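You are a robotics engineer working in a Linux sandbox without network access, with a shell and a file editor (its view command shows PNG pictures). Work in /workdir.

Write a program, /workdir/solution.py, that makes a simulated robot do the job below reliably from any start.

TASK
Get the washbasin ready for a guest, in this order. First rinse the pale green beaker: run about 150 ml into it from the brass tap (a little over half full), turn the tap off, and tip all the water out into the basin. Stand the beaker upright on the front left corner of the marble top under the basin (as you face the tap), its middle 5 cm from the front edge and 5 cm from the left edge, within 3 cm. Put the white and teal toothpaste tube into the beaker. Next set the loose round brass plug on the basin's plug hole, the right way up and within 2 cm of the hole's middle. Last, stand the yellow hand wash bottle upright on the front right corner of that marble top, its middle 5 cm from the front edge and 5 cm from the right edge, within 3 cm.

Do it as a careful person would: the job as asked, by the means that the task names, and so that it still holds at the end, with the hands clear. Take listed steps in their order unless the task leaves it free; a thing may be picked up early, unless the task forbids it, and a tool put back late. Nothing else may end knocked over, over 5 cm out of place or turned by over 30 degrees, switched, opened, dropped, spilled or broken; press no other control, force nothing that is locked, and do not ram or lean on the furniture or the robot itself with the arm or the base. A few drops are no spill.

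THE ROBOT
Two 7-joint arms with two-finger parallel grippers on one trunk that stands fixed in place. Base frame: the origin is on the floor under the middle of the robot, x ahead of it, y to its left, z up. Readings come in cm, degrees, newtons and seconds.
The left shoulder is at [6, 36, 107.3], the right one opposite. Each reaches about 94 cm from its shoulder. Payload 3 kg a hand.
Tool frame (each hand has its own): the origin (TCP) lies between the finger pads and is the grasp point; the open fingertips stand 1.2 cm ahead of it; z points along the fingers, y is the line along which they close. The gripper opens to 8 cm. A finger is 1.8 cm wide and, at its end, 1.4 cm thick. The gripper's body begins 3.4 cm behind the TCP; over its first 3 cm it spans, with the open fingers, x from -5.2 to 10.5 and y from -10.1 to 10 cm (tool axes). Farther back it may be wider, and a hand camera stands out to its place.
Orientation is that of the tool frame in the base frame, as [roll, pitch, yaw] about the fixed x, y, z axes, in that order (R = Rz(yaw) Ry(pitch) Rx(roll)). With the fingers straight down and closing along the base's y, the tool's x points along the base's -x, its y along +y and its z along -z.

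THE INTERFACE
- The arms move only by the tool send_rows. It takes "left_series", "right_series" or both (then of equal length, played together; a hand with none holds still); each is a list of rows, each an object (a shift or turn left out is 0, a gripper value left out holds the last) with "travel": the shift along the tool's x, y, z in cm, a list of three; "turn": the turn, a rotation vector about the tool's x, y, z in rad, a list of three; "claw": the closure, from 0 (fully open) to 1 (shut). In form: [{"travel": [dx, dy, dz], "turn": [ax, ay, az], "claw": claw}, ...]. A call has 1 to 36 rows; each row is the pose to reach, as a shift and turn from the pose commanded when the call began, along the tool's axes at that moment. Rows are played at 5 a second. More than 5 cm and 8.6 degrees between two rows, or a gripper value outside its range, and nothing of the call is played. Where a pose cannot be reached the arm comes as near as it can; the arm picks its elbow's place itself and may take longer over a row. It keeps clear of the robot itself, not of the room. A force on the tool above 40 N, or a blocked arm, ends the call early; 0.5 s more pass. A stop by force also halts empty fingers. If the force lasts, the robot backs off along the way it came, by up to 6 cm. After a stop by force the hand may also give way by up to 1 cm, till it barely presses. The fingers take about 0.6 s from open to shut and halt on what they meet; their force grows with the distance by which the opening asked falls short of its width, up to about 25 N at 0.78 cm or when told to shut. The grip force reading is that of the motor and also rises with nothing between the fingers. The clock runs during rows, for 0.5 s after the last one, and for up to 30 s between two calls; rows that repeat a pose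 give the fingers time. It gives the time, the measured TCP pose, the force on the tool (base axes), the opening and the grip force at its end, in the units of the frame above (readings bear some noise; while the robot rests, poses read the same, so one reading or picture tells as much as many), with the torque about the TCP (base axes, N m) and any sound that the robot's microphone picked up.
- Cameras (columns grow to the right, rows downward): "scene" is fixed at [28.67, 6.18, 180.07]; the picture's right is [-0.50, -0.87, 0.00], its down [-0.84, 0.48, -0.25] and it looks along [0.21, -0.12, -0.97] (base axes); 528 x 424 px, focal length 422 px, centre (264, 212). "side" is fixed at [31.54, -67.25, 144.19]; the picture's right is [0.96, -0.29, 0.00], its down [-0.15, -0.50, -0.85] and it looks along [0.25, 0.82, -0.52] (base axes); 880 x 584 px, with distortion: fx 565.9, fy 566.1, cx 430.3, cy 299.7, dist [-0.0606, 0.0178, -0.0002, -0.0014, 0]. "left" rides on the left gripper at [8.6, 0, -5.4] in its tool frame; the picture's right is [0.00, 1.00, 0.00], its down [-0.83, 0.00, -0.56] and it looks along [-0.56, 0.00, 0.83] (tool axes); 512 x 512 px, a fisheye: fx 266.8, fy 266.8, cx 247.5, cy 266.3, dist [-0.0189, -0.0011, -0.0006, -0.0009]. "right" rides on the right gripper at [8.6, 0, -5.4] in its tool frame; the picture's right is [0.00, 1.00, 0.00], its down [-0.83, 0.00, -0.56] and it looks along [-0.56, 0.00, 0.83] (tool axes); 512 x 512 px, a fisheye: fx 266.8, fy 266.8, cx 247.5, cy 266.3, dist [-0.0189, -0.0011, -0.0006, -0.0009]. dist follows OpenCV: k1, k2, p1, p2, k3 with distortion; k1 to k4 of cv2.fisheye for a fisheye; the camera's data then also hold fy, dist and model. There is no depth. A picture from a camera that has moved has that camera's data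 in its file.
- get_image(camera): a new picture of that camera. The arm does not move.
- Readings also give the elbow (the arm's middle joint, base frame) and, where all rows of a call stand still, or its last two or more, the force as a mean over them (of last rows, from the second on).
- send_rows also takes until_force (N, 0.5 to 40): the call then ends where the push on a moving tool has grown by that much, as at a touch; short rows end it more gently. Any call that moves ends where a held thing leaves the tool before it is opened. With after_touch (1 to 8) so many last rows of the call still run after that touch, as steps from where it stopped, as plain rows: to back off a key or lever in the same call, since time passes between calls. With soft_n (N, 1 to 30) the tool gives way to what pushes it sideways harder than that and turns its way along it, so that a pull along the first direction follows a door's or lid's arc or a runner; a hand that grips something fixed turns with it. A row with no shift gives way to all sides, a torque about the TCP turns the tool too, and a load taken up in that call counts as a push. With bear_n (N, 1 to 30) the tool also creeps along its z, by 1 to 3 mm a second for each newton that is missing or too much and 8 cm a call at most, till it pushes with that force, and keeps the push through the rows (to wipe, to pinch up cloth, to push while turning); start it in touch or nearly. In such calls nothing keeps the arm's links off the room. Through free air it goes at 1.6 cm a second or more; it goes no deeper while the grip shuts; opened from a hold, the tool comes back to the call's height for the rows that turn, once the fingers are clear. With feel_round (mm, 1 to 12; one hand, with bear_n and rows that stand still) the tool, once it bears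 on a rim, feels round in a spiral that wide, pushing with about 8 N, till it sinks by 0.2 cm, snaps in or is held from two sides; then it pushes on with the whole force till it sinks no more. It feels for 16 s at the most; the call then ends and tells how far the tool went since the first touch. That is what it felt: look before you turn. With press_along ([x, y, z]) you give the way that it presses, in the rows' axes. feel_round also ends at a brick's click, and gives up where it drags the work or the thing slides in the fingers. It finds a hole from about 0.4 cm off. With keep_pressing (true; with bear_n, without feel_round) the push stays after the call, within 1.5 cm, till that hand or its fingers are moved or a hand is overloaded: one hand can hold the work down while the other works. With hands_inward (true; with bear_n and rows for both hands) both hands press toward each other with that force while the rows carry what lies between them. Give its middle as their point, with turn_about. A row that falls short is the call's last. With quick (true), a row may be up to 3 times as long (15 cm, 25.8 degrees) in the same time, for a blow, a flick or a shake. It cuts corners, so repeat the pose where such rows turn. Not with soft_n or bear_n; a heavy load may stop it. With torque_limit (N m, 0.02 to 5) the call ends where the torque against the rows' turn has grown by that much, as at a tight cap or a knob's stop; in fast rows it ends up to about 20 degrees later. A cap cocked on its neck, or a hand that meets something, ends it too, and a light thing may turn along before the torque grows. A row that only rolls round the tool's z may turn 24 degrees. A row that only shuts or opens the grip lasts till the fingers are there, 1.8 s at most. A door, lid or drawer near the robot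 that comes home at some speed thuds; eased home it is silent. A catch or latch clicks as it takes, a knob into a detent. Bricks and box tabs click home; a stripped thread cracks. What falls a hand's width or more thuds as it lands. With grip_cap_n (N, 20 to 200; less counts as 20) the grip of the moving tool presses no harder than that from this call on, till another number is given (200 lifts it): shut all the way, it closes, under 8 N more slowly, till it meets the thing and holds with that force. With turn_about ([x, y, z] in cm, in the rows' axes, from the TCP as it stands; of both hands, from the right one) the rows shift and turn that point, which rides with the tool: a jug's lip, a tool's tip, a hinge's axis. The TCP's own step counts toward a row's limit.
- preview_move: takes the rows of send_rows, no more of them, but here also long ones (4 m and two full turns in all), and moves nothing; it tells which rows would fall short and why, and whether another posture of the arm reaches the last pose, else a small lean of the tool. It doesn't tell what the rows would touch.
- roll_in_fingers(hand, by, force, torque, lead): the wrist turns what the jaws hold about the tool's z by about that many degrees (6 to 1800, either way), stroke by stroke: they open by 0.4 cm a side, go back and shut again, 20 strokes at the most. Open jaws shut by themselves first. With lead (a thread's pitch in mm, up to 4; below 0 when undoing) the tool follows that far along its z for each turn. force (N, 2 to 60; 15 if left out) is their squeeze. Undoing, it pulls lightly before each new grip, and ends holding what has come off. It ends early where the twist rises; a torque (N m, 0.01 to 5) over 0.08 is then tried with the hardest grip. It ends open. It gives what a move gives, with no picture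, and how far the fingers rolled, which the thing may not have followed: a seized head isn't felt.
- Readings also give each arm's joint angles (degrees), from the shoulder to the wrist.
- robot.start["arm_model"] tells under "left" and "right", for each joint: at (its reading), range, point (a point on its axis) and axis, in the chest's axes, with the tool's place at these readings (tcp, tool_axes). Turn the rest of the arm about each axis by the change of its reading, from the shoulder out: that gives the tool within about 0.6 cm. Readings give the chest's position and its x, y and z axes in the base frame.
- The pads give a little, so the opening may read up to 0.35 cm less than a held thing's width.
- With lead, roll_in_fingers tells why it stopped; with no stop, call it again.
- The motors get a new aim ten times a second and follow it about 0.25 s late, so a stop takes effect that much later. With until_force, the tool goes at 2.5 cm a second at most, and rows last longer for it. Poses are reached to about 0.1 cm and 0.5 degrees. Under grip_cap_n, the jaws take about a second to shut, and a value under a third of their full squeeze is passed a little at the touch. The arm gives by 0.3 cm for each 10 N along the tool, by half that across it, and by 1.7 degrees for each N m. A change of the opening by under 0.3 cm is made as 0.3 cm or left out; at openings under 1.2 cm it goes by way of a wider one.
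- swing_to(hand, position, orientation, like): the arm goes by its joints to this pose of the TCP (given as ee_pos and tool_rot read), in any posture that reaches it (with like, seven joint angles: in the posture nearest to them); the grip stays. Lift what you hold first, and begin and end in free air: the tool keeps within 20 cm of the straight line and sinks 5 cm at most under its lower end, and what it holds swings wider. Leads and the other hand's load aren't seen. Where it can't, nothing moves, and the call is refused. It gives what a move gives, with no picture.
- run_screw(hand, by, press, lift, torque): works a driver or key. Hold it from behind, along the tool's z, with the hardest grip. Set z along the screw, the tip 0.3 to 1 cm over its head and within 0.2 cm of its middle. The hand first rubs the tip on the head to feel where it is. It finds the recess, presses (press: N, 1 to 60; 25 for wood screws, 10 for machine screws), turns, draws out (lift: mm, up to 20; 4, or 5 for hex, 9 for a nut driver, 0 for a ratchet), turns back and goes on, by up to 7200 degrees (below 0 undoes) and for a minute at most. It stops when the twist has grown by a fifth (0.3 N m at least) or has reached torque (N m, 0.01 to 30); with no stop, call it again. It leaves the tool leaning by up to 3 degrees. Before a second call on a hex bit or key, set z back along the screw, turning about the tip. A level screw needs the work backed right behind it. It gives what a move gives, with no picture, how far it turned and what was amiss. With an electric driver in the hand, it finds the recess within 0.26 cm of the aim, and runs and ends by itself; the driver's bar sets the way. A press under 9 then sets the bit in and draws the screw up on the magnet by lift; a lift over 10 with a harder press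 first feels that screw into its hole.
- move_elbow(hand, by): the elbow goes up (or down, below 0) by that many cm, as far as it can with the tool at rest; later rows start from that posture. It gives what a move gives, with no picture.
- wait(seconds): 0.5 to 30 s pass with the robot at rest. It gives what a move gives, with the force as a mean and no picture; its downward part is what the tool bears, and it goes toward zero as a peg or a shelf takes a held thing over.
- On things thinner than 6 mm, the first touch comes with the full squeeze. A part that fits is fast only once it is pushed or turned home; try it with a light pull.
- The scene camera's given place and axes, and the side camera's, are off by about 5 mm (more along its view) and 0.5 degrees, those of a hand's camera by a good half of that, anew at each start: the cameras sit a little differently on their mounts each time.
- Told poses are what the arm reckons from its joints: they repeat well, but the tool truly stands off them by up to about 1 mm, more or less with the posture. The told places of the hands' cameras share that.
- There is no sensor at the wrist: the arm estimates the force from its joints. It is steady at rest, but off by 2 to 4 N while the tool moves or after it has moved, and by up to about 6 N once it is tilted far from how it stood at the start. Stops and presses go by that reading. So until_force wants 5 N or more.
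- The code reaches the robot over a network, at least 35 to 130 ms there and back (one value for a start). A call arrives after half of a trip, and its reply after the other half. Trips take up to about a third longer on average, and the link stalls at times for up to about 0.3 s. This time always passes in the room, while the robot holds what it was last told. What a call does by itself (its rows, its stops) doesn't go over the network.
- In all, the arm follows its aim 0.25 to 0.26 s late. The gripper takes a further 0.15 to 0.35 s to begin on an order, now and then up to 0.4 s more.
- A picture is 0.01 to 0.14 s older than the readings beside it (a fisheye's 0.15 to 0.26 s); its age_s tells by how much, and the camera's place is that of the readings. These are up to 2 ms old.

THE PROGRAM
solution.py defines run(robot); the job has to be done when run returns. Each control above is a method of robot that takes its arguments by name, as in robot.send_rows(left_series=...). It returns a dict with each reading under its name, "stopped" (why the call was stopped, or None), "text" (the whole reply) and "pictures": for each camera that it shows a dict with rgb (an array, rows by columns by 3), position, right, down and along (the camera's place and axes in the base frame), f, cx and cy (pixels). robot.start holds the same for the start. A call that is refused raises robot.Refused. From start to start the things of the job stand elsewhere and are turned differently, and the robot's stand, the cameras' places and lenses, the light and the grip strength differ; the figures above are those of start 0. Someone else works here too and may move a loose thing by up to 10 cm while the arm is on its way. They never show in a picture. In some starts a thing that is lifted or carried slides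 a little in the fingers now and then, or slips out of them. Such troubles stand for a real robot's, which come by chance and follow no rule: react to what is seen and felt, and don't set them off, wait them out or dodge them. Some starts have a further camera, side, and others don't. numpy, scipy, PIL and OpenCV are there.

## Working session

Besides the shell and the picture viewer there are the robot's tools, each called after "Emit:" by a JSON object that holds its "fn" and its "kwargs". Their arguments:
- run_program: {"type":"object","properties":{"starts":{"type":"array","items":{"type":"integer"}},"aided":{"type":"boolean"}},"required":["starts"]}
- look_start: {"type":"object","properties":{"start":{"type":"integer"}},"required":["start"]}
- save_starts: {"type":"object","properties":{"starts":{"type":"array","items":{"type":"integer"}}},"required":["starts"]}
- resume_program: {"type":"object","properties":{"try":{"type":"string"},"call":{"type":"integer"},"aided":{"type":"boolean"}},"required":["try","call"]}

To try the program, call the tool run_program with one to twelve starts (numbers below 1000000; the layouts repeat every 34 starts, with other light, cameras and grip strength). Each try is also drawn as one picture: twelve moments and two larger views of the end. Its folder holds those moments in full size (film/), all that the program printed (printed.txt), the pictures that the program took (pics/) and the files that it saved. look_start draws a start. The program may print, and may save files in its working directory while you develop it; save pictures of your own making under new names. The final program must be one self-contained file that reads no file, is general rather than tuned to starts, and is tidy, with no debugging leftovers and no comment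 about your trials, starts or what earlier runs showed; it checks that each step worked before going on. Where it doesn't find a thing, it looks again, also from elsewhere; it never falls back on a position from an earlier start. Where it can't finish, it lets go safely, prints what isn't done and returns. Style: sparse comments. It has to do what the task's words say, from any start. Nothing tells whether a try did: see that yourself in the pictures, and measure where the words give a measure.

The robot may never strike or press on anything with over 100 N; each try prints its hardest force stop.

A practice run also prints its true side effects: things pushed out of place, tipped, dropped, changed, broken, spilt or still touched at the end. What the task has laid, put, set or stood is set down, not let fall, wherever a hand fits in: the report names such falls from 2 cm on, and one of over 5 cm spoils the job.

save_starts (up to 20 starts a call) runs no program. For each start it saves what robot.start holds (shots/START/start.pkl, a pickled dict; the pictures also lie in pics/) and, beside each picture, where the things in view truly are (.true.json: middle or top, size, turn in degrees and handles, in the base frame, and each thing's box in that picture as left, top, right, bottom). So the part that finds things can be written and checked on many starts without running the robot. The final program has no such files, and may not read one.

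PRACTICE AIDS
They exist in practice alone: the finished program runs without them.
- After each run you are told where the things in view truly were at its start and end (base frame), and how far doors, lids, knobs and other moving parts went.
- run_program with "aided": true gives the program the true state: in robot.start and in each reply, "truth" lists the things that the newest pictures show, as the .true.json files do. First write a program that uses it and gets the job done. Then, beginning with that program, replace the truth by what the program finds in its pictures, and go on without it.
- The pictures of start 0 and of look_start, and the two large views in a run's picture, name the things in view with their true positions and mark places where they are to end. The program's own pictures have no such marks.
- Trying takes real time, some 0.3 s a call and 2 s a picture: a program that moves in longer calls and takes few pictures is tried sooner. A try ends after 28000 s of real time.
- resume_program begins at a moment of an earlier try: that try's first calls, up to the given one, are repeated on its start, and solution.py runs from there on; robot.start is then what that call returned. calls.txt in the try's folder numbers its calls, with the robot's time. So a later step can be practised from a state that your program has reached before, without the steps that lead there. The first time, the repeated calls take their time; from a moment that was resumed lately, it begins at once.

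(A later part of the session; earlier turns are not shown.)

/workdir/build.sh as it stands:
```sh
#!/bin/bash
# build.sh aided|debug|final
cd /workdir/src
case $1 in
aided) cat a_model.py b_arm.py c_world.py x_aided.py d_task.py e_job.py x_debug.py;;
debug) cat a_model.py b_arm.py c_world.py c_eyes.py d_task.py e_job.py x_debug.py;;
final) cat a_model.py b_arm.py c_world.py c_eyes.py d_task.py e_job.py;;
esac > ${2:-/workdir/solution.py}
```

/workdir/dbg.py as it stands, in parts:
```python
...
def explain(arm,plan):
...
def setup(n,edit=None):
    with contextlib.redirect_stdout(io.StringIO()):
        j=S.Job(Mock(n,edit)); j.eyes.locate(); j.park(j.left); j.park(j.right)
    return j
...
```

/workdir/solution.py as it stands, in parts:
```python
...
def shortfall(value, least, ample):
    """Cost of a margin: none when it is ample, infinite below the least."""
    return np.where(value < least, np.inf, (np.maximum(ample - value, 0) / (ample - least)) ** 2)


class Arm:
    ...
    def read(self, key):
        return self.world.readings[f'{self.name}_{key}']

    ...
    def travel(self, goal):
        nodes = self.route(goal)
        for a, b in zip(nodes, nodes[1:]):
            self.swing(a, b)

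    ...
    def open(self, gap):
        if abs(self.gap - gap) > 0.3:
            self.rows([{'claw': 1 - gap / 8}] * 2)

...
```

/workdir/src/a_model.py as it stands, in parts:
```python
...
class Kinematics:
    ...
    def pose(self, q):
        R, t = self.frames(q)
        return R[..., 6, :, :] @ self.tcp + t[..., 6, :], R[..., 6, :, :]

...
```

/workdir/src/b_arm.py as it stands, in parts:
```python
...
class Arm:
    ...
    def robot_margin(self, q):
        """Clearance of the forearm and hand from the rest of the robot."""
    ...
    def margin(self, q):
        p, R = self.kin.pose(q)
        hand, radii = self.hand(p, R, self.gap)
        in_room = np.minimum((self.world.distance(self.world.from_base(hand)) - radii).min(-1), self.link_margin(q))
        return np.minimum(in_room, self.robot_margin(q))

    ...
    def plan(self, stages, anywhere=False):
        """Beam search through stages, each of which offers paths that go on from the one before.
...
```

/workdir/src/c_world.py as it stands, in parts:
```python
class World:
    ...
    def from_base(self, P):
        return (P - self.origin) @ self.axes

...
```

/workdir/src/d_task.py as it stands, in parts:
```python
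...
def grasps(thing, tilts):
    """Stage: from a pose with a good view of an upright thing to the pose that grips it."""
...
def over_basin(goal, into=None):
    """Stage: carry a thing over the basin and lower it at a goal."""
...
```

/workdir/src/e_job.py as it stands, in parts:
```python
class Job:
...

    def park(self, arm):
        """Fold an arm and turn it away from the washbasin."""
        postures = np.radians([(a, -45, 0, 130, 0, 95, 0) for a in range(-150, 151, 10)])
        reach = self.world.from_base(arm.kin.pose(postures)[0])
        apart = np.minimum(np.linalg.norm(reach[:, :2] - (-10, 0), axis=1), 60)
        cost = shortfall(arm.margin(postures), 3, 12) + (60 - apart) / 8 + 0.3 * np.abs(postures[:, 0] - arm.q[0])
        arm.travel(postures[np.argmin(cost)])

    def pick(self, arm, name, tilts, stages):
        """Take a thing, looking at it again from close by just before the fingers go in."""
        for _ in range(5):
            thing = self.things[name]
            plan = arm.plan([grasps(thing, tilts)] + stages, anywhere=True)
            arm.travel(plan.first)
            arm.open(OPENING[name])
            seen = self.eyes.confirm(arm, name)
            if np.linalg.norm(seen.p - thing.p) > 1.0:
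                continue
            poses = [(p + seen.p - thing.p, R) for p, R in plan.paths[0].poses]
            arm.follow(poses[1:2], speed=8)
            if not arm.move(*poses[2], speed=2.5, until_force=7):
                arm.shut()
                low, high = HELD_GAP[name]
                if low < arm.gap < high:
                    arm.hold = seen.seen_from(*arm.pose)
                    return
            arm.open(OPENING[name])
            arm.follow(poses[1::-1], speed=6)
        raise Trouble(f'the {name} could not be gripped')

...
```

Emit:
{"fn": "run_program", "kwargs": {"starts": [0], "aided": true}}

```text
start 0: the program ran to its end; ended at 287 s after 150 calls; force stops 0; side effects: none; picture: runs/005_start0/film.png
truly, at the start (base frame, cm): rinsing beaker middle [47.5, 13.0, 81.0], turned -178.0 degrees; basin middle [65.4, -0.6, 83.9], turned 0.0 degrees; vanity top middle [64.6, -1.1, 76.0], turned 0.0 degrees; toothpaste tube middle [49.0, -20.0, 84.8], turned 0.0 degrees; basin plug middle [59.0, -21.0, 78.1], turned 0.0 degrees; plug hole top [65.4, -0.6, 78.7], turned 0.0 degrees; hand wash bottle middle [78.6, -19.1, 85.0], turned -84.0 degrees; temperature knob middle [82.0, 7.3, 112.2], turned to 0.0 degrees (shut -45.0, open 45.0); tap lever middle [81.0, 7.3, 107.1], turned to 0.0 degrees (shut 0.0, open 48.0); bottle cap middle [78.6, -19.1, 93.0], turned -84.0 degrees
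truly, at the end (base frame, cm): rinsing beaker middle [49.2, 17.3, 81.0], turned -163.0 degrees; basin middle [65.4, -0.6, 83.9], turned 0.0 degrees; vanity top middle [64.6, -1.1, 76.0], turned 0.0 degrees; toothpaste tube middle [49.2, 17.2, 85.3], turned 0.0 degrees; basin plug middle [65.4, -0.5, 80.2], turned 0.0 degrees; plug hole top [65.4, -0.6, 78.7], turned 0.0 degrees; hand wash bottle middle [49.2, -19.4, 85.0], turned -39.0 degrees
truly, parts that move: temperature knob turns from -45 (shut) to 45 (open) degrees: 0 at the start, -0.6 to 0.3 on the way, 0.2 at the end; tap lever turns from 0 (shut) to 48 (open) degrees: 0 at the start, 0 to 9.9 on the way, 0 at the end; vanity drawer slides from 0 (shut) to 300 (open) mm: 0 at the start, 0 to 0 on the way, 0 at the end
 42  37 107 -13   2 -24] F [0.1, 1.8, 0.2] gap 2.4 24.9    
  plan right cost 0.78 t 0.3 [(81, 42, 0.5), (81, 42, 0.0)]
#131 255.7 set_down r [ 13.2 -18.5  94.2] q [-23  41  38 107 -12   3 -24] F [0.3, 2.4, -3.5] gap 2.4 25.5    
#132 256.9 set_down r [ 13.1 -18.5  94.2] q [-23  40  38 107 -12   3 -24] F [0.3, 2.3, -3.5] gap 2.4 24.9    
#133 258.1 set_down r [ 13.1 -18.5  94.4] q [-24  40  38 107 -12   3 -24] F [0.6, 2.2, -4.0] gap 2.4 25.3    
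#134 259.8 set_down r [  8.6 -19.5  94.5] q [-37  39  50 117 -14   3 -32] F [-0.1, 2.7, -3.7] gap 2.4 25.1    
#135 261.6 set_down r [  3.8 -21.   94.4] q [-52  41  62 126 -17   6 -40] F [0.8, 2.9, -2.2] gap 2.4 25.2    
#136 263.4 set_down r [ -1.8 -21.4  94.4] q [-64  42  71 135 -20   8 -46] F [2.5, 2.1, -3.1] gap 2.4 25.0    
#137 265.3 set_down r [ -6.9 -20.2  94.5] q [-72  44  78 142 -22  10 -50] F [0.7, 1.6, -2.7] gap 2.4 24.7    
#138 266.9 set_down r [-11.3 -18.9  94.5] q [-78  46  82 147 -24  14 -54] F [0.6, 1.7, -3.5] gap 2.4 24.6    
#139 268.8 set_down r [-16.2 -18.9  94.4] q [-86  50  87 153 -27  19 -59] F [0.9, 1.1, -3.6] gap 2.4 25.1    
#140 270.0 set_down r [-16.2 -19.   94.2] q [-85  50  87 153 -27  19 -58] F [0.4, 1.0, -2.6] gap 2.4 24.8    
#141 272.5 set_down r [-16.2 -18.9  93. ] q [-83  49  84 153 -27  17 -59] F [-0.5, 0.8, 0.0] gap 2.4 24.8  stopped in row 8 (right hand): the force on the tool changed by as much as was asked; the commanded pose now lies on the row's line, as far along as the tool got  
#142 274.1 open<set_down r [-16.2 -18.9  93. ] q [-83  49  84 153 -27  17 -59] F [-0.3, 1.1, 0.2] gap 5.5 0.1    
#143 276.4 set_down r [-16.8 -22.3  96.7] q [-95  53  93 154 -27  26 -60] F [0.0, 2.8, -0.4] gap 5.5 0.1    
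#144 278.0 set_down r [-17.3 -25.5 100.5] q [-105   57  101  154  -26   36  -61] F [0.2, 3.1, -0.3] gap 5.5 0.0    
   true bottle [-16.2 -18.8  85. ] 0 None
#146 280.8 travel<park r [-32.4 -39.2  83.5] q [-106   30   78  156  -16   55  -31] F [-0.9, 1.3, -0.5] gap 5.5 0.1 dq 0.7   
#147 282.5 travel<park r [-49.1 -49.5  85.9] q [-102    4   51  159   -7   75   -1] F [-0.4, 2.1, 0.2] gap 5.5 0.0 dq 4.7   
#148 284.1 travel<park r [-57.6 -50.3  95.8] q [-104  -22   29  162    1   94   31] F [-0.8, 2.0, -1.1] gap 5.5 0.0 dq 3.5   
#149 285.5 travel<park r [-61.2 -62.  108.3] q [-106  -33   14  146    0   94   16] F [0.5, 1.6, -0.2] gap 5.5 0.1 dq 2.7   
#150 286.8 travel<park r [-69.7 -63.4 126.4] q [-108  -45   -1  130   -1   95    1] F [0.1, 1.0, -0.4] gap 5.5 0.0 dq 2.0
```

View /workdir/runs/005_start0/film.png

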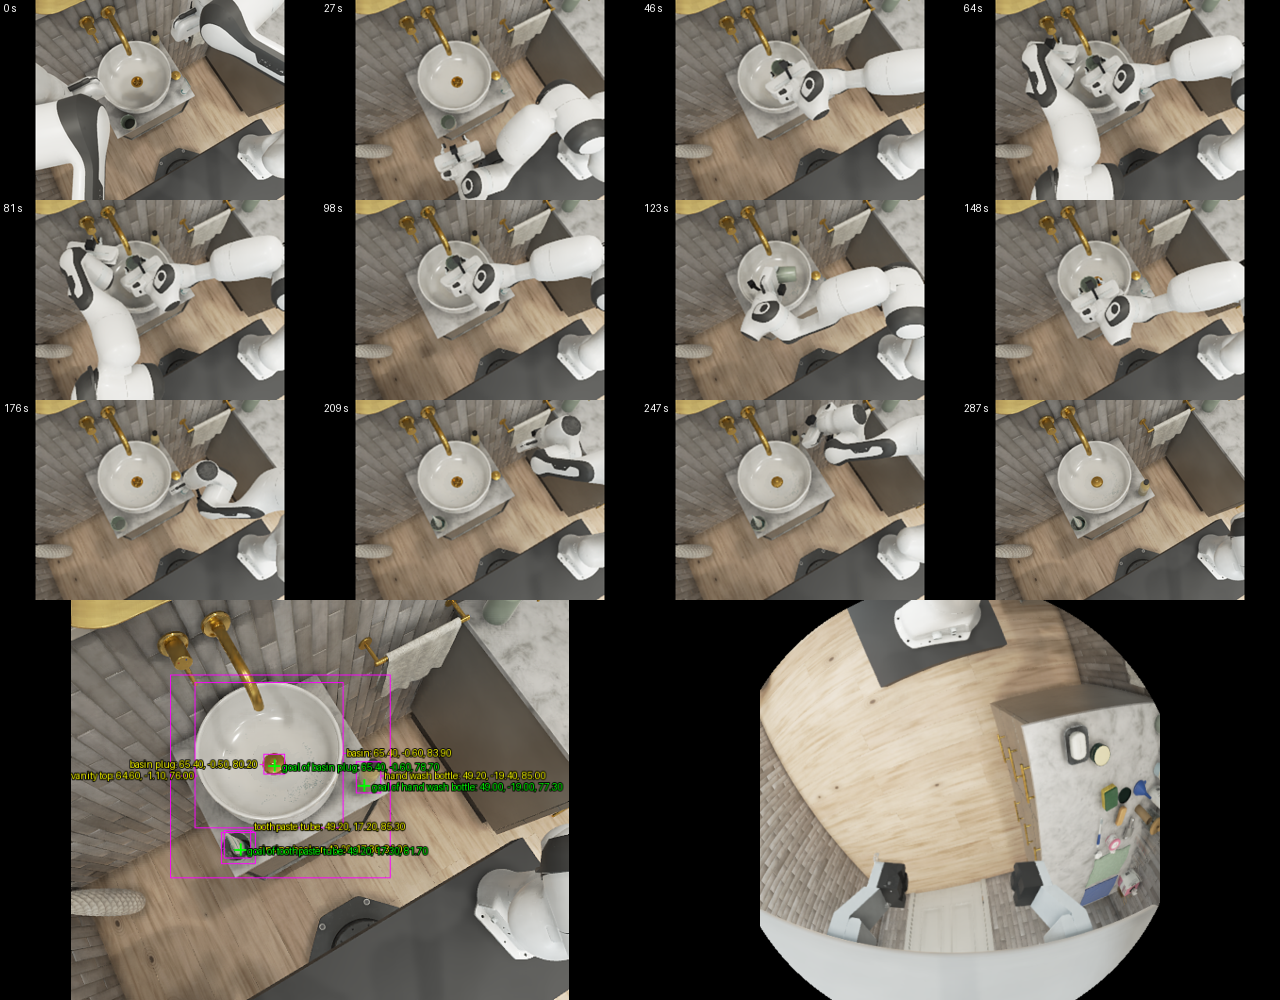

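```bash
cd /workdir; sed -e 's/stopped in row \([0-9]*\).*/STOP\1/' runs/005_start0/printed.txt | cut -c1-170 | head -150
```

```text
#1 2.2 travel<park l [-22.7  42.9 128.2] q [-15 -32   4 118   1  93   9] F [-0.3, -0.1, -1.6] gap 8.0 0.1 dq 0.7   
#2 3.8 travel<park l [-36.6  55.7 126.4] q [-39 -45  -1 130   0  95   1] F [0.4, 0.2, -1.3] gap 8.0 0.1 dq 1.4   
#3 6.0 travel<park r [-20.8 -43.2 127.6] q [-15 -28   3 117   0  92   8] F [-0.9, 0.8, -1.1] gap 8.0 0.0 dq 0.8   
#4 7.7 travel<park r [-36.5 -54.5 126.3] q [-39 -45  -1 130   0  95   1] F [-0.8, 0.1, -1.0] gap 8.0 0.0 dq 1.2   
  plan right cost 4.95 t 5.4 [(173, 72, 0.0), (-172, 72, 1.2), (173, 72, 0.2), (-172, 72, 0.2), (-172, 72, 0.0)]
  plan right cost 4.95 t 5.5 [(173, 72, 0.0), (-172, 72, 1.2), (173, 72, 0.2), (-172, 72, 0.2), (-172, 72, 0.0)]
#5 20.9 travel<pick<rinse r [-26.2 -50.8 119.6] q [-22 -26  12 128 -28  96  -7] F [-0.3, -0.1, 0.8] gap 8.0 0.3 dq 0.4   
#6 22.3 travel<pick<rinse r [-14.7 -37.5 113.9] q [ -8  -7  28 127 -54  96 -16] F [-1.2, -1.8, -0.4] gap 8.0 0.0 dq 1.3   
#7 23.9 travel<pick<rinse r [-11.3 -12.5 106.2] q [ 10  13  40 125 -82  97 -24] F [-0.3, -0.6, -0.5] gap 8.0 0.0 dq 0.6   
#8 25.2 travel<pick<rinse r [-17.    2.2  97.8] q [ 16  28  50 123 -95  98 -31] F [0.1, 0.6, -0.4] gap 8.0 0.1 dq 1.0   
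#9 26.6 travel<pick<rinse r [-28.3  14.9  91.2] q [  26   41   54  121 -106   96  -37] F [1.0, 0.7, -1.2] gap 8.0 0.0 dq 3.1   
   true beaker [-17.9  13.6  81. ] 0 None
#11 28.7 pick<rinse r [-23.4  14.2  85. ] q [  27   48   47  117 -114   94  -36] F [-0.7, 0.4, -0.4] gap 8.0 0.0    
#12 31.8 pick<rinse r [-18.4  13.7  84.3] q [  24   50   44  114 -118   89  -37] F [0.1, 1.5, -1.2] gap 8.0 0.0    
#13 33.7 shut<pick<rinse r [-18.4  13.7  84.3] q [  24   50   44  114 -118   89  -37] F [0.1, 0.6, 1.1] gap 7.1 24.8    
  plan right cost 4.07 t 3.1 [(-172, 72, 1.2), (173, 72, 0.2), (-172, 72, 0.2), (-172, 72, 0.0)]
#14 38.0 rinse r [-18.4  13.7  85.4] q [  24   48   45  114 -117   89  -38] F [1.1, 1.5, -3.9] gap 7.1 24.7    
#15 39.2 rinse r [-18.4  13.7  85.5] q [  24   48   45  114 -117   89  -38] F [0.9, 1.3, -3.7] gap 7.1 24.8    
#16 42.2 rinse r [-18.5  13.7 100.8] q [  14   29   56  119 -105   82  -49] F [1.4, 0.8, -3.0] gap 7.1 25.2    
#17 46.0 rinse r [ -3.5  -2.4 101. ] q [ -13   17   49  126 -135   44  -40] F [0.1, 1.2, -1.6] gap 7.1 25.1    
#18 47.9 rinse r [ 1.4 -1.7 97.1] q [ -10   30   45  117 -141   46  -43] F [-0.8, 0.6, -2.3] gap 7.1 25.2    
  plan left cost 2.54 t 0.2 [(-35, 62, 0.0)]
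#19 50.7 open<fill<rinse l [-36.6  55.7 126.4] q [-39 -45  -1 130  -1  95   1] F [-0.3, 0.0, -0.9] gap 3.49 0.1    
#20 52.7 travel<fill<rinse l [-18.1  45.8 125.9] q [-12 -29 -13 126  34  80 -33] F [-1.7, 0.8, -1.1] gap 3.49 0.0 dq 0.9   
#21 54.4 travel<fill<rinse l [ -3.8  35.6 124.4] q [ 11 -13 -23 122  68  65 -66] F [0.3, 0.8, -0.8] gap 3.49 0.1 dq 1.0   
#22 56.0 travel<fill<rinse l [  5.6  25.3 117.1] q [  28    3  -27  119  103   49 -100] F [-1.2, 1.0, -2.1] gap 3.49 0.0 dq 9.6   
#23 57.8 travel<fill<rinse l [  7.   14.1 107.6] q [  61   19  -47  115  138   34 -135] F [-0.3, 0.0, -1.6] gap 3.49 0.1 dq 1.5   
   true lever [ 15.6   7.9 107.1] None 0.0
#25 59.9 fill<rinse l [ 13.2   9.7 105.5] q [  56   34  -43   99  139   34 -126] F [-0.9, 1.4, -1.2] gap 3.49 0.1    
#26 62.1 fill<rinse l [ 15.6   7.8 104.6] q [  54   40  -41   92  140   33 -123] F [-0.8, 0.5, -1.0] gap 3.49 0.0    
#27 64.1 shut<fill<rinse l [ 15.6   7.8 104.6] q [  54   40  -41   92  140   33 -123] F [-0.8, 0.8, -0.7] gap 1.15 20.0    
#30 68.5 fill<rinse l [ 14.5   7.8 104.7] q [  53   37  -38   92  121   28 -103] F [4.1, -0.7, -1.7] gap 1.15 19.7    
fill 70.55 26.5 14.8
fill 71.65 39.8 12.0
fill 72.75 55.0 13.9
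fill 73.95 70.3 12.7
fill 75.05 84.6 13.0
fill 76.15 99.9 13.9
fill 77.25 116.2 14.8
fill 78.45 131.5 12.7
#40 80.5 fill<rinse l [ 15.6   7.9 104.7] q [  54   40  -42   93  146   36 -130] F [-18.7, 2.0, -1.7] gap 1.18 20.5    
closed [-18.7, 2.0, -1.7] [ 15.64   7.89 104.66] 173.29255861365954 171.25382262996942
#43 86.3 fill<rinse l [ 15.7   7.9 104.6] q [  53   39  -40   92  140   32 -124] F [0.9, 2.4, -2.2] gap 1.15 19.7    
#44 88.5 open<fill<rinse l [ 15.6   7.9 104.7] q [  53   39  -40   92  140   32 -124] F [-1.5, -0.7, -2.4] gap 3.55 0.0    
#45 90.1 fill<rinse l [ 13.3   9.6 105.4] q [  55   34  -41   99  139   33 -126] F [-0.5, 0.6, -2.6] gap 3.55 0.0    
#46 92.5 fill<rinse l [  7.   14.1 107.5] q [  59   18  -44  114  138   34 -135] F [-0.6, 0.1, -2.9] gap 3.55 0.0    
   true lever [ 15.6   7.9 107.1] None 0.0
#48 94.5 travel<park<fill l [  5.6  25.4 117.9] q [  34    2  -33  118  103   49 -101] F [0.6, 1.1, -2.1] gap 3.55 0.1 dq 0.3   
#49 96.1 travel<park<fill l [ -3.8  35.8 125.1] q [ 10 -14 -22 122  69  64 -68] F [-0.2, 0.3, -1.6] gap 3.55 0.0 dq 0.3   
#50 98.5 travel<park<fill l [-18.   45.9 126.2] q [-14 -29 -12 126  34  79 -33] F [0.0, -1.1, -1.3] gap 3.55 0.1 dq 1.0   
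#51 100.1 travel<park<fill l [-36.5  55.8 126.3] q [-38 -45  -1 130  -1  95   1] F [0.6, 0.6, -1.1] gap 3.55 0.0 dq 1.7   
  plan right cost 1.89 t 1.9 [(173, 72, 0.2), (-172, 72, 0.2), (-172, 72, 0.0)]
#52 104.9 rinse r [-7.3 -2.4 96.9] q [  -4   20   48  130 -120   62  -41] F [1.1, 1.1, -3.9] gap 7.1 25.4    
#53 107.5 rinse r [-7.4 -2.5 98.8] q [  -4   20   50  125 -100   66  -80] F [-0.6, 0.1, -4.9] gap 7.1 24.7    
#54 110.7 rinse r [ -7.1  -2.  100.3] q [   2   24   49  117  -90   77 -110] F [-0.8, 1.0, -3.4] gap 7.1 25.1    
pour (111.55, 340.4689092762487) (112.75, 333.3333333333333)
#57 115.8 rinse r [ -6.7  -0.9 101.2] q [   9   29   47  109  -87   90 -130] F [-0.3, -0.8, -3.4] gap 7.1 25.5    
pour (116.75, 317.02344546381244) (117.85, 307.8491335372069)
#60 120.9 rinse r [ -6.   -0.  101.6] q [  17   36   42  100  -88  102 -149] F [-0.5, 0.3, -3.1] gap 7.1 25.3    
pour (121.75, 312.9459734964322) (122.95, 311.92660550458714)
#63 126.2 rinse r [ -5.5   1.5 101.7] q [  24   43   38   91  -92  113 -170] F [-0.6, -0.4, -0.8] gap 7.1 25.1    
pour (127.15, 102.95616717635066) (128.35, 122.32415902140671)
#67 133.2 rinse r [ -6.1   0.1 101.7] q [  16   36   44  100  -89  103 -149] F [-0.2, 1.1, -2.7] gap 7.1 25.2    
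#68 135.2 rinse r [ -6.6  -1.2 101.2] q [   8   29   47  109  -87   90 -129] F [-1.0, 0.6, -1.1] gap 7.1 24.6    
#69 137.1 rinse r [ -7.   -1.8 100.3] q [   3   24   48  117  -90   77 -109] F [-0.5, 1.0, -1.0] gap 7.1 24.4    
#70 139.3 rinse r [-7.5 -2.5 98.7] q [  -3   20   49  125 -100   65  -80] F [0.2, 1.5, -1.1] gap 7.1 25.2    
#71 141.5 rinse r [-7.4 -2.4 96.9] q [  -4   20   48  130 -120   62  -40] F [0.2, 2.2, -2.4] gap 7.1 25.2    
  plan right cost 0.48 t 0.3 [(-172, 72, 0.2), (-172, 72, 0.0)]
#72 143.0 set_down<rinse r [-7.3 -2.4 98.1] q [  -5   18   48  130 -118   61  -42] F [0.0, 0.9, -2.9] gap 7.1 24.4    
#73 144.2 set_down<rinse r [-7.3 -2.4 98.1] q [  -5   18   48  130 -118   61  -41] F [0.1, 0.9, -2.2] gap 7.1 24.7    
#74 145.7 set_down<rinse r [ -7.4  -2.4 100.9] q [  -6   14   49  130 -115   58  -44] F [0.0, 1.0, -2.6] gap 7.1 24.5    
#75 147.7 set_down<rinse r [ -8.    5.  100.9] q [  -2   22   51  124 -119   59  -47] F [0.0, 0.1, -2.1] gap 7.1 25.2    
#76 150.8 set_down<rinse r [-16.8  17.8 100.8] q [  12   30   54  117 -117   68  -52] F [0.9, 0.9, -2.8] gap 7.1 25.2    
#77 154.4 set_down<rinse r [-16.7  17.8  85.4] q [  21   48   44  113 -130   76  -42] F [1.0, 1.5, -0.8] gap 7.1 25.1    
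#78 156.5 set_down<rinse r [-16.7  17.9  84.3] q [  22   50   43  112 -131   77  -41] F [0.1, 1.0, 3.2] gap 7.1 25.4    
#79 158.6 open<set_down<rinse r [-16.7  17.9  84.3] q [  22   50   43  112 -131   77  -41] F [0.4, 1.1, 0.7] gap 8.0 0.1    
#80 161.0 set_down<rinse r [-20.8  17.2  88.4] q [  21   42   47  119 -125   78  -41] F [0.9, 2.7, -1.3] gap 8.0 0.1    
#81 162.6 set_down<rinse r [-25.1  16.6  92.7] q [  20   35   53  125 -119   80  -41] F [0.3, 1.6, -1.4] gap 8.0 0.0    
   true beaker [-16.2  17.9  81. ] 0 None
  plan right cost 0.72 t 1.3 [(0, 12, 0.0), (0, 12, 0.0), (0, 12, 0.0)]
#83 165.7 travel<pick r [-20.7   7.2  98. ] q [ 34  14  30 130 -95  70 -22] F [0.6, 1.8, -0.4] gap 8.0 0.0 dq 0.7   
#84 167.1 travel<pick r [-19.6  -0.1 108.3] q [ 46  -6   9 134 -70  60  -4] F [0.0, 0.3, 0.0] gap 8.0 0.1 dq 1.6   
#85 168.7 travel<pick r [-18.2 -11.5 103.8] q [ 48 -14  -9 143 -47  49  18] F [0.9, 1.0, -0.1] gap 8.0 0.0 dq 2.0   
#86 170.1 travel<pick r [-18.5 -19.4 100.9] q [ 48 -21 -27 151 -22  38  39] F [-0.6, 1.1, -0.6] gap 8.0 0.1 dq 3.0   
#87 171.5 open<pick r [-18.5 -19.4 100.9] q [ 48 -20 -27 151 -23  38  39] F [-0.6, 1.2, -0.6] gap 4.51 0.1    
   true tube [-16.4 -19.4  84.8] 0 None
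#89 173.5 pick r [-17.3 -19.4  95. ] q [ 49 -10 -29 153 -20  26  37] F [-1.2, 1.5, 0.8] gap 4.51 0.0    
#90 175.8 pick r [-16.4 -19.4  91.1] q [ 49  -2 -30 152 -16  19  34] F [-0.7, 0.8, 1.0] gap 4.51 0.0    
#91 177.4 shut<pick r [-16.4 -19.4  91.1] q [ 49  -2 -30 152 -16  19  34] F [-0.7, 0.9, 1.1] gap 1.02 25.2    
  plan right cost 0.19 t 0.7 [(0, 12, 0.0), (0, 12, 0.0)]
#92 179.2 set_down r [-16.4 -19.3  92.3] q [ 49  -4 -30 152 -17  21  35] F [-1.4, 0.0, -2.9] gap 1.02 24.5    
#93 180.5 set_down r [-16.4 -19.4  92.3] q [ 49  -4 -30 152 -17  21  35] F [-1.1, 0.2, -2.2] gap 1.02 25.1    
#94 183.5 set_down r [-16.3 -19.4 107.8] q [ 49 -23 -26 142 -19  49  35] F [-1.2, 1.3, -3.0] gap 1.02 25.2    
#95 187.1 set_down r [ -9.1  -0.4 107.7] q [ 55   6 -19 113  -6  52  40] F [0.1, -0.4, -1.8] gap 1.02 25.2    
#96 190.8 set_down r [-16.3  17.8 107.8] q [ 66  20 -15  93  -5  59  54] F [-0.5, -0.5, -1.8] gap 1.02 25.0    
#97 194.4 set_down r [-16.1  17.8  92.8] q [ 64  30 -14 102  -4  42  57] F [-0.8, 0.6, -0.9] gap 0.9 24.8    
#98 196.3 set_down r [-16.2  17.9  92.2] q [ 64  31 -13 101  -4  42  57] F [-0.4, 0.3, 0.5] gap 0.9 25.3  STOP6
#99 197.9 open<set_down r [-16.2  17.9  92.2] q [ 64  31 -13 101  -4  42  57] F [-0.4, 0.4, 0.4] gap 4.51 0.1    
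#100 200.1 set_down r [-17.2  17.9  96.5] q [ 65  26 -13 102  -5  46  57] F [0.1, 0.7, -0.4] gap 4.51 0.1    
#101 201.8 set_down r [-18.3  17.8 101.4] q [ 66  21 -13 101  -6  51  58] F [0.1, 0.6, -1.1] gap 4.51 0.0    
   true tube [-16.2  17.8  85.3] 0 None
  plan right cost 7.01 t 2.4 [(58, 34, 0.0), (58, 22, 1.2), (58, 22, 0.0)]
#103 206.2 travel<pick r [-7.5  0.  99.7] q [ 37  13  -2 116  -1  40  39] F [-0.5, 1.6, 0.5] gap 4.51 0.1 dq 0.5   
#104 207.8 travel<pick r [ -4.  -19.2  98.5] q [  9   5   7 131   4  28  19] F [-0.3, 2.3, -0.4] gap 4.51 0.1 dq 0.5   
#105 209.4 travel<pick r [ -7.6 -37.9  96.9] q [-17  -2  15 146   8  17   0] F [1.2, 2.1, -1.0] gap 4.51 0.0 dq 2.7   
#106 211.2 travel<pick r [ -9.6 -32.1  87. ] q [-41  14  43 146  14  10 -39] F [0.2, 1.2, -0.1] gap 4.51 0.1 dq 0.9   
#107 212.8 travel<pick r [ -9.4 -25.1  88.1] q [-64  30  69 148  16   2 -76] F [-0.2, 1.4, -1.8] gap 4.51 0.0 dq 1.7   
   true plug [ -6.4 -20.4  78.1] 0 None
#109 215.0 pick r [ -7.6 -22.3  83.1] q [-47  38  56 142  15  -5 -75] F [-1.3, 1.6, -0.6] gap 4.51 0.0    
#110 217.4 pick r [ -6.4 -20.5  79.8] q [-38  43  49 138  15  -7 -76] F [0.0, 1.5, 0.0] gap 4.51 0.1    
#111 219.1 shut<pick r [ -6.4 -20.5  79.8] q [-38  43  49 138  15  -7 -76] F [0.1, 1.7, -0.2] gap 1.6 24.5    
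  plan right cost 6.37 t 0.7 [(58, 22, 1.2), (58, 22, 0.0)]
#112 220.9 set_down r [ -6.5 -20.5  81. ] q [-39  41  50 138  15  -6 -75] F [0.1, 1.1, -2.3] gap 1.6 24.6    
#113 222.2 set_down r [ -6.5 -20.8  81. ] q [-40  41  50 138  15  -6 -75] F [0.6, 2.1, -2.2] gap 1.6 24.4    
#114 225.2 set_down r [ -6.6 -20.8  96.4] q [-69  20  82 141  22  14 -69] F [-0.4, 2.2, -1.0] gap 1.6 25.0    
#115 228.5 set_down r [-2.8 -4.5 96.4] q [-13  22  41 120  -5  24 -30] F [0.3, 0.8, -0.7] gap 1.6 25.6    
#116 231.1 set_down r [-0.2 -0.4 86.3] q [  2  38  28 110 -15  18 -23] F [0.1, 0.4, -0.1] gap 1.6 24.7    
#117 232.5 set_down r [ 0.3  0.5 83.8] q [  4  42  27 107 -16  17 -22] F [-1.3, 0.9, -0.1] gap 1.6 25.3    
#118 233.8 set_down r [ 0.3  0.4 83.5] q [  4  42  26 107 -16  17 -22] F [-0.9, 1.2, 0.6] gap 1.6 25.2    
#119 236.1 set_down r [ 0.3  0.5 82.4] q [  5  44  26 107 -16  15 -22] F [-0.7, 0.4, 0.6] gap 1.6 24.7  STOP7
#120 237.5 open<set_down r [ 0.3  0.5 82.4] q [  4  44  26 107 -16  15 -22] F [-0.5, 1.2, -0.2] gap 4.48 0.1    
#121 239.6 set_down r [-0.7 -1.  86.9] q [  1  36  29 112 -14  18 -23] F [0.3, 1.7, -1.5] gap 4.48 0.0    
#122 241.3 set_down r [-1.7 -2.8 91.5] q [ -6  30  35 116 -10  21 -26] F [0.0, 1.4, -1.1] gap 4.48 0.0    
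   true plug [ 0.   0.1 80.2] 0 None
  plan right cost 1.93 t 0.8 [(36, 42, 0.0), (81, 42, 0.5), (81, 42, 0.0)]
#124 244.8 travel<pick r [  7.8 -17.8 102.5] q [-39  29  54 120 -10   1 -26] F [-0.5, 2.6, -1.0] gap 4.48 0.1 dq 0.5   
#125 245.9 travel<pick r [  7.8 -22.4 100.3] q [-43  30  55 121 -10   4 -27] F [0.3, 2.6, 0.3] gap 4.48 0.2 dq 0.9   
#126 247.3 open<pick r [  7.8 -22.3 100.4] q [-43  30  54 121 -10   4 -27] F [0.0, 2.8, 0.3] gap 5.5 0.1    
   true bottle [ 13.2 -18.5  85. ] 0 None
#128 250.0 pick r [ 11.  -20.1  96. ] q [-29  37  42 113 -12   2 -25] F [-0.5, 0.5, 0.3] gap 5.5 0.1    
#129 252.5 pick r [ 13.1 -18.5  93. ] q [-22  42  37 107 -13   2 -24] F [-0.2, 2.0, 0.1] gap 5.5 0.0    
#130 254.1 shut<pick r [ 13.1 -18.5  93. ] q [-23  42  37 107 -13   2 -24] F [0.1, 1.8, 0.2] gap 2.4 24.9    
  plan right cost 0.78 t 0.3 [(81, 42, 0.5), (81, 42, 0.0)]
#131 255.7 set_down r [ 13.2 -18.5  94.2] q [-23  41  38 107 -12   3 -24] F [0.3, 2.4, -3.5] gap 2.4 25.5    
#132 256.9 set_down r [ 13.1 -18.5  94.2] q [-23  40  38 107 -12   3 -24] F [0.3, 2.3, -3.5] gap 2.4 24.9    
#133 258.1 set_down r [ 13.1 -18.5  94.4] q [-24  40  38 107 -12   3 -24] F [0.6, 2.2, -4.0] gap 2.4 25.3    
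#134 259.8 set_down r [  8.6 -19.5  94.5] q [-37  39  50 117 -14   3 -32] F [-0.1, 2.7, -3.7] gap 2.4 25.1    
#135 261.6 set_down r [  3.8 -21.   94.4] q [-52  41  62 126 -17   6 -40] F [0.8, 2.9, -2.2] gap 2.4 25.2    
#136 263.4 set_down r [ -1.8 -21.4  94.4] q [-64  42  71 135 -20   8 -46] F [2.5, 2.1, -3.1] gap 2.4 25.0    
#137 265.3 set_down r [ -6.9 -20.2  94.5] q [-72  44  78 142 -22  10 -50] F [0.7, 1.6, -2.7] gap 2.4 24.7    
#138 266.9 set_down r [-11.3 -18.9  94.5] q [-78  46  82 147 -24  14 -54] F [0.6, 1.7, -3.5] gap 2.4 24.6    
#139 268.8 set_down r [-16.2 -18.9  94.4] q [-86  50  87 153 -27  19 -59] F [0.9, 1.1, -3.6] gap 2.4 25.1    
#140 270.0 set_down r [-16.2 -19.   94.2] q [-85  50  87 153 -27  19 -58] F [0.4, 1.0, -2.6] gap 2.4 24.8    
#141 272.5 set_down r [-16.2 -18.9  93. ] q [-83  49  84 153 -27  17 -59] F [-0.5, 0.8, 0.0] gap 2.4 24.8  STOP8
#142 274.1 open<set_down r [-16.2 -18.9  93. ] q [-83  49  84 153 -27  17 -59] F [-0.3, 1.1, 0.2] gap 5.5 0.1    
#143 276.4 set_down r [-16.8 -22.3  96.7] q [-95  53  93 154 -27  26 -60] F [0.0, 2.8, -0.4] gap 5.5 0.1    
#144 278.0 set_down r [-17.3 -25.5 100.5] q [-105   57  101  154  -26   36  -61] F [0.2, 3.1, -0.3] gap 5.5 0.0    
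   true bottle [-16.2 -18.8  85. ] 0 None
#146 280.8 travel<park r [-32.4 -39.2  83.5] q [-106   30   78  156  -16   55  -31] F [-0.9, 1.3, -0.5] gap 5.5 0.1 dq 0.7   
#147 282.5 travel<park r [-49.1 -49.5  85.9] q [-102    4   51  159   -7   75   -1] F [-0.4, 2.1, 0.2] gap 5.5 0.0 dq 4.7   
```

```bash
cd /workdir; (python3 mock.py $(seq 0 2 33) > /tmp/m0.txt &  python3 mock.py $(seq 1 2 33) > /tmp/m1.txt; wait); cat /tmp/m0.txt /tmp/m1.txt | sort -n
```

```text
0  26s calls 119 r4.95 r4.95 r4.13 l2.51 r1.99 r0.53 r0.73 r0.19 r6.94 r6.15 r1.95 r0.77  
1  13s calls 35 r25.29 r25.29 r17.94 l4.38 f TROUBLE the right arm finds no free way 
2  23s calls 23 r12.40 r12.40 r8.76 l4.71 TROUBLE the left arm finds no free route 
3  20s calls 118 r6.64 r6.64 r4.26 l2.91 r1.75 r0.33 r0.91 r0.33 r5.18 r4.27 r1.20 r0.96  
4  25s calls 121 r9.07 r9.07 r5.33 l2.31 r3.04 r1.54 r0.80 r0.21 r8.69 r6.89 r1.26 r0.32  
5  29s calls 118 r4.70 r4.70 r4.09 l2.76 r2.23 r0.80 r1.39 r0.49 r6.41 r4.58 r2.41 r1.22  
6  21s calls 22 r11.98 r11.98 r8.00 l4.58 TROUBLE the left arm finds no free route 
7  27s calls 111 r16.16 r16.16 r13.22 l3.93 r10.08 r7.76 r0.63 r0.19 r6.56 r5.69 r0.43 r0.12  
8  21s calls 111 r25.28 r25.28 r17.91 l4.42 r13.44 r9.16 r0.63 r0.25 r5.75 r4.84 r2.26 r1.06  
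9  28s calls 120 r8.54 r8.54 r5.61 l2.99 r2.11 r0.69 r1.50 r0.50 r6.43 r5.37 r3.09 r2.01  
10  21s calls 96 r5.39 r5.39 r4.14 l2.95 r2.02 r0.59 r1.55 r0.50 r6.17 r4.67 f TROUBLE the right arm finds no free way 
11  13s calls 35 r25.32 r25.32 r17.96 l4.38 f TROUBLE the right arm finds no free way 
12  20s calls 94 r7.31 r7.31 r4.71 l2.40 r1.86 r0.36 r0.63 r0.19 r6.69 r5.86 f TROUBLE the right arm finds no free way 
13  23s calls 119 r7.81 r7.81 r4.52 l2.55 r1.82 r0.37 r0.64 r0.20 r6.93 r6.11 r2.39 r0.66  
14  21s calls 22 r20.92 r20.92 r16.38 l8.62 TROUBLE the left arm finds no free route 
15  25s calls 95 r6.59 r6.59 r5.44 l2.72 r4.38 r2.94 r0.76 r0.23 r7.17 r6.39 f TROUBLE the right arm finds no free way 
16  25s calls 90 r11.55 r11.55 r7.39 l5.00 r3.59 r1.06 r0.66 r0.21 r5.60 r4.51 f TROUBLE the right arm finds no free way 
17  27s calls 119 r6.68 r6.68 r6.07 l2.29 r5.51 r2.45 r0.85 r0.23 r5.29 r4.27 r0.48 r0.13  
18  25s calls 107 r8.81 r8.81 r6.89 l3.21 r4.35 r1.85 r0.56 r0.22 r5.17 r4.73 r0.50 r0.17  
19  22s calls 121 r6.39 r6.39 r4.52 l2.43 r2.55 r1.12 r0.82 r0.23 r5.28 r4.27 r0.62 r0.27  
20  25s calls 120 r5.04 r5.04 r4.43 l2.74 r2.70 r1.21 r1.35 r0.50 r7.58 r5.97 r2.45 r1.17  
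21  13s calls 35 r25.30 r25.30 r17.94 l4.38 f TROUBLE the right arm finds no free way 
22  23s calls 116 r5.30 r5.30 r4.31 l2.34 r2.53 r1.09 r0.83 r0.23 r7.19 r6.41 r1.17 r0.57  
23  20s calls 95 r4.76 r4.76 r3.81 l2.76 r1.67 r0.17 r0.96 r0.25 r5.06 r4.17 f TROUBLE the right arm finds no free way 
24  18s calls 139 f l2.07 l1.28 r6.57 r5.09 l2.62 r3.60 r2.17 r0.80 r0.21 r7.06 r6.38 r1.37 r0.70  
25  17s calls 23 r20.66 r20.66 r16.13 l8.59 TROUBLE the left arm finds no free route 
26  22s calls 25 r12.02 r12.02 r8.16 l3.91 TROUBLE the left arm finds no free route 
27  23s calls 112 r4.92 r4.92 r4.24 l2.29 r2.11 r0.29 r0.77 r0.27 r6.62 r5.83 r0.73 r0.19  
28  25s calls 114 r6.79 r6.79 r5.23 l4.62 r3.13 r0.80 r0.68 r0.18 r5.49 r4.14 r3.71 r1.47  
29  30s calls 117 r9.67 r9.67 r6.70 l2.51 r4.06 r2.64 r1.02 r0.31 r5.71 r4.68 r3.63 r1.04  
30  21s calls 90 r11.54 r11.54 r7.38 l4.99 r3.58 r1.06 r0.66 r0.21 r5.60 r4.54 f TROUBLE the right arm finds no free way 
31  25s calls 110 r8.82 r8.82 r6.90 l3.21 r4.36 r1.85 r0.56 r0.22 r6.12 r5.48 r0.45 r0.24  
32  22s calls 115 r5.31 r5.31 r4.07 l2.38 r2.06 r0.57 r0.71 r0.25 r6.81 r6.01 r0.94 r0.31  
33  21s calls 129 r16.35 r16.35 r10.73 l4.54 r3.66 r0.79 r0.65 r0.17 r5.10 r4.07 r1.75 r0.49  
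```

```bash
cd /workdir; cat > t4.py <<'E'
from dbg import *
n=int(sys.argv[1])
j=setup(n)
w=j.world
print('shoulders',w.from_base(j.left.kin.shoulder),w.from_base(j.right.kin.shoulder))
print('left park',np.degrees(j.left.q),j.left.pose[0],'right',np.degrees(j.right.q),j.right.pose[0])
arm=j.left
P=np.radians([(a, -45, 0, 130, 0, 95, 0) for a in range(-150, 151, 10)])
print(np.c_[np.degrees(P[:,0]),arm.margin(P),arm.robot_margin(P),w.from_base(arm.kin.pose(P)[0])].round(0))
stages=[S.under_tap,S.tipping,S.over_basin(S.BEAKER_GOAL),S.letting_go]
pl=j.right.plan([S.grasps(w.things['beaker'],(50,57,72))]+stages,anywhere=True); explain(j.right,pl)
pl=j.left.plan([S.lever_grasps],anywhere=True); explain(j.left,pl); print(np.degrees(pl.first))
print(np.degrees(arm.kin.limits))
E
python3 t4.py 2
```

```text
shoulders [-15.7   51.78 107.3 ] [-66.62   0.87 107.3 ]
left park [-130.  -45.    0.  130.    0.   95.    0.] [-13.11  81.49 126.34] right [-40. -45.   0. 130.   0.  95.   0.] [-64.02 -28.84 126.34]
[[-150.    9.   23.  -23.   81.  126.]
 [-140.    8.   22.  -18.   81.  126.]
 [-130.    8.   19.  -13.   81.  126.]
 [-120.    7.   16.   -8.   81.  126.]
 [-110.    6.   14.   -3.   79.  126.]
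 [-100.    6.   11.    1.   76.  126.]
 [ -90.    6.   10.    5.   73.  126.]
 [ -80.    4.    9.    9.   69.  126.]
 [ -70.    2.    9.   11.   64.  126.]
 [ -60.    1.   10.   13.   60.  126.]
 [ -50.    0.    9.   14.   54.  126.]
 [ -40.    0.    9.   14.   49.  126.]
 [ -30.    1.   10.   13.   44.  126.]
 [ -20.    2.   11.   11.   39.  126.]
 [ -10.    3.   13.    9.   35.  126.]
 [   0.    5.   15.    5.   31.  126.]
 [  10.    5.   18.    1.   27.  126.]
 [  20.    4.   21.   -3.   25.  126.]
 [  30.    3.   23.   -8.   23.  126.]
 [  40.    2.   21.  -13.   22.  126.]
 [  50.    2.   18.  -18.   22.  126.]
 [  60.    1.   15.  -23.   23.  126.]
 [  70.    1.   12.  -28.   25.  126.]
 [  80.    0.    8.  -33.   27.  126.]
 [  90.    0.    4.  -37.   31.  126.]
 [ 100.    1.    1.  -40.   35.  126.]
 [ 110.    0.    0.  -43.   39.  126.]
 [ 120.   -2.   -2.  -45.   44.  126.]
 [ 130.   -1.   -1.  -45.   49.  126.]
 [ 140.   -1.   -1.  -45.   54.  126.]
 [ 150.    3.    3.  -45.   59.  126.]]
total 12.4
  head    5 tilt  50 own 0.0 pc 1.8 around 0.7 top 4.0 | slack 13(j7) q4 139 link 8.4 robot 6.6 elbow 10 cc 1.1 [ -15   66   71  139 -146   56  102]
  head   20 tilt  50 own 0.8 pc 3.1 around 0.5 top 4.0 | slack 17(j7) q4 114 link 5.6 robot 7.4 elbow 9 cc 0.6 [ -31   70   76  114 -102   23   32]
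  head    5 tilt  50 own 1.2 pc 1.7 around 1.6 top 15.6 | slack 29(j2) q4 114 link 5.6 robot 10.3 elbow 9 cc 0.5 [ -47   58   85  131 -116   29   63]
  head    5 tilt  50 own 0.0 pc 0.1 around 2.2 top 5.8 | slack 11(j7) q4 131 link 10.2 robot 6.9 elbow 13 cc 1.4 [ -17   60   71  143 -147   54  108]
  head    5 tilt  50 own 0.0 pc 0.0 around 2.3 top 5.8 | slack 11(j7) q4 143 link 10.2 robot 6.9 elbow 13 cc 1.4 [ -38   53   94  161 -134   54  106]
total 2.8
  head  -38 tilt  69 own 0.0 pc 0.8 around 1.3 top 18.0 | slack 12(j4) q4 143 link 5.4 robot 7.2 elbow 29 cc 1.0 [ -31  -14   43  143 -144   22 -189]
[ -20.06  -37.08   44.03  161.59 -137.6    30.68 -188.  ]
[[-164.  164.]
 [ -99.   99.]
 [-164.  164.]
 [   6.  174.]
 [-164.  164.]
 [ -33.  179.]
 [-209.  119.]]
```

```bash
cd /workdir; ls -la --time-style=full-iso runs/005_start0/ solution.py | head -20; python3 - <<'E'
import re
s=open('src/e_job.py').read()
old=s[s.index("    def park(self, arm):"):s.index("    def pick(self")]
new='''    def park(self, arm):
        """Fold an arm away from the washbasin."""
        postures = np.radians([(a, b, 0, d, 0, 95, 0) for a in range(-120, 121, 15) for b in (-45, -60, -75) for d in (130, 150)])
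        links, radii = arm.kin.links(postures)
        spots = self.world.from_base(np.concatenate([links, arm.kin.pose(postures)[0][:, None]], 1))
        apart = np.minimum(np.linalg.norm(spots[..., :2] - (-10, 0), axis=-1).min(1), 48)
        cost = 2 * shortfall(arm.margin(postures), 2, 10) + (48 - apart) / 6 + np.abs(postures - arm.q)[:, :2].sum(1) / 2
        arm.travel(postures[np.argmin(cost)])

'''
s=s.replace(old,new)
open('src/e_job.py','w').write(s)
E
cat > t4.py <<'E'
from dbg import *
for n in (0,2,3,5,16,18,28,33):
    j=setup(n); w=j.world
    print(n,[(np.degrees(a.q).round().astype(int).tolist(),a.pose[0].round(),a.margin(a.q).round(1)) for a in (j.left,j.right)])
E
python3 t4.py
```

```text
-rw-r--r-- 1 agent agent 39373 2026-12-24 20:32:14.532868585 +0000 solution.py

runs/005_start0/:
total 1472
drwxr-xr-x 4 agent agent    4096 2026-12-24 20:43:44.324893796 +0000 .
drwxr-xr-x 5 agent agent    4096 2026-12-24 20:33:03.772870385 +0000 ..
-rw-r--r-- 1 agent agent    2995 1970-01-01 00:00:00.000000000 +0000 calls.txt
drwxr-xr-x 2 agent agent    4096 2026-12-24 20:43:44.276893794 +0000 film
-rw-r--r-- 1 agent agent 1427457 1970-01-01 00:00:00.000000000 +0000 film.png
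drwxr-xr-x 2 agent agent    4096 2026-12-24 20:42:58.213471962 +0000 pics
-rw-r--r-- 1 agent agent   15919 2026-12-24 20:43:09.952892540 +0000 printed.txt
-rw-r--r-- 1 agent agent   39373 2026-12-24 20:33:03.776870385 +0000 solution.py
0 [([0, -75, 0, 130, 0, 95, 0], array([-43.,  37., 139.]), np.float64(15.6)), ([0, -75, 0, 130, 0, 95, 0], array([-43., -35., 139.]), np.float64(15.7))]
2 [([-15, -75, 0, 130, 0, 95, 0], array([ -2.,  44., 139.]), np.float64(6.9)), ([-45, -45, 0, 150, 0, 95, 0], array([-67., -23., 111.]), np.float64(9.0))]
3 [([0, -75, 0, 130, 0, 95, 0], array([-38.,  42., 139.]), np.float64(15.6)), ([-60, -45, 0, 130, 0, 95, 0], array([-39., -56., 126.]), np.float64(10.0))]
5 [([-45, -45, 0, 150, 0, 95, 0], array([-33.,  53., 111.]), np.float64(9.0)), ([-45, -45, 0, 150, 0, 95, 0], array([-32., -52., 111.]), np.float64(9.0))]
16 [([-75, -45, 0, 130, 0, 95, 0], array([ -5.,  62., 126.]), np.float64(8.8)), ([15, -45, 0, 130, 0, 95, 0], array([-56., -19., 126.]), np.float64(19.8))]
18 [([0, -75, 0, 130, 0, 95, 0], array([-48.,  32., 139.]), np.float64(15.7)), ([0, -60, 0, 130, 0, 95, 0], array([-41., -40., 133.]), np.float64(15.0))]
28 [([-60, -45, 0, 130, 0, 95, 0], array([  3.,  60., 126.]), np.float64(8.0)), ([0, -45, 0, 130, 0, 95, 0], array([-55., -20., 126.]), np.float64(15.5))]
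33 [([120, -60, 0, 130, 0, 95, 0], array([-44.,  41., 133.]), np.float64(5.5)), ([-15, -45, 0, 130, 0, 95, 0], array([-57., -30., 126.]), np.float64(11.9))]
```

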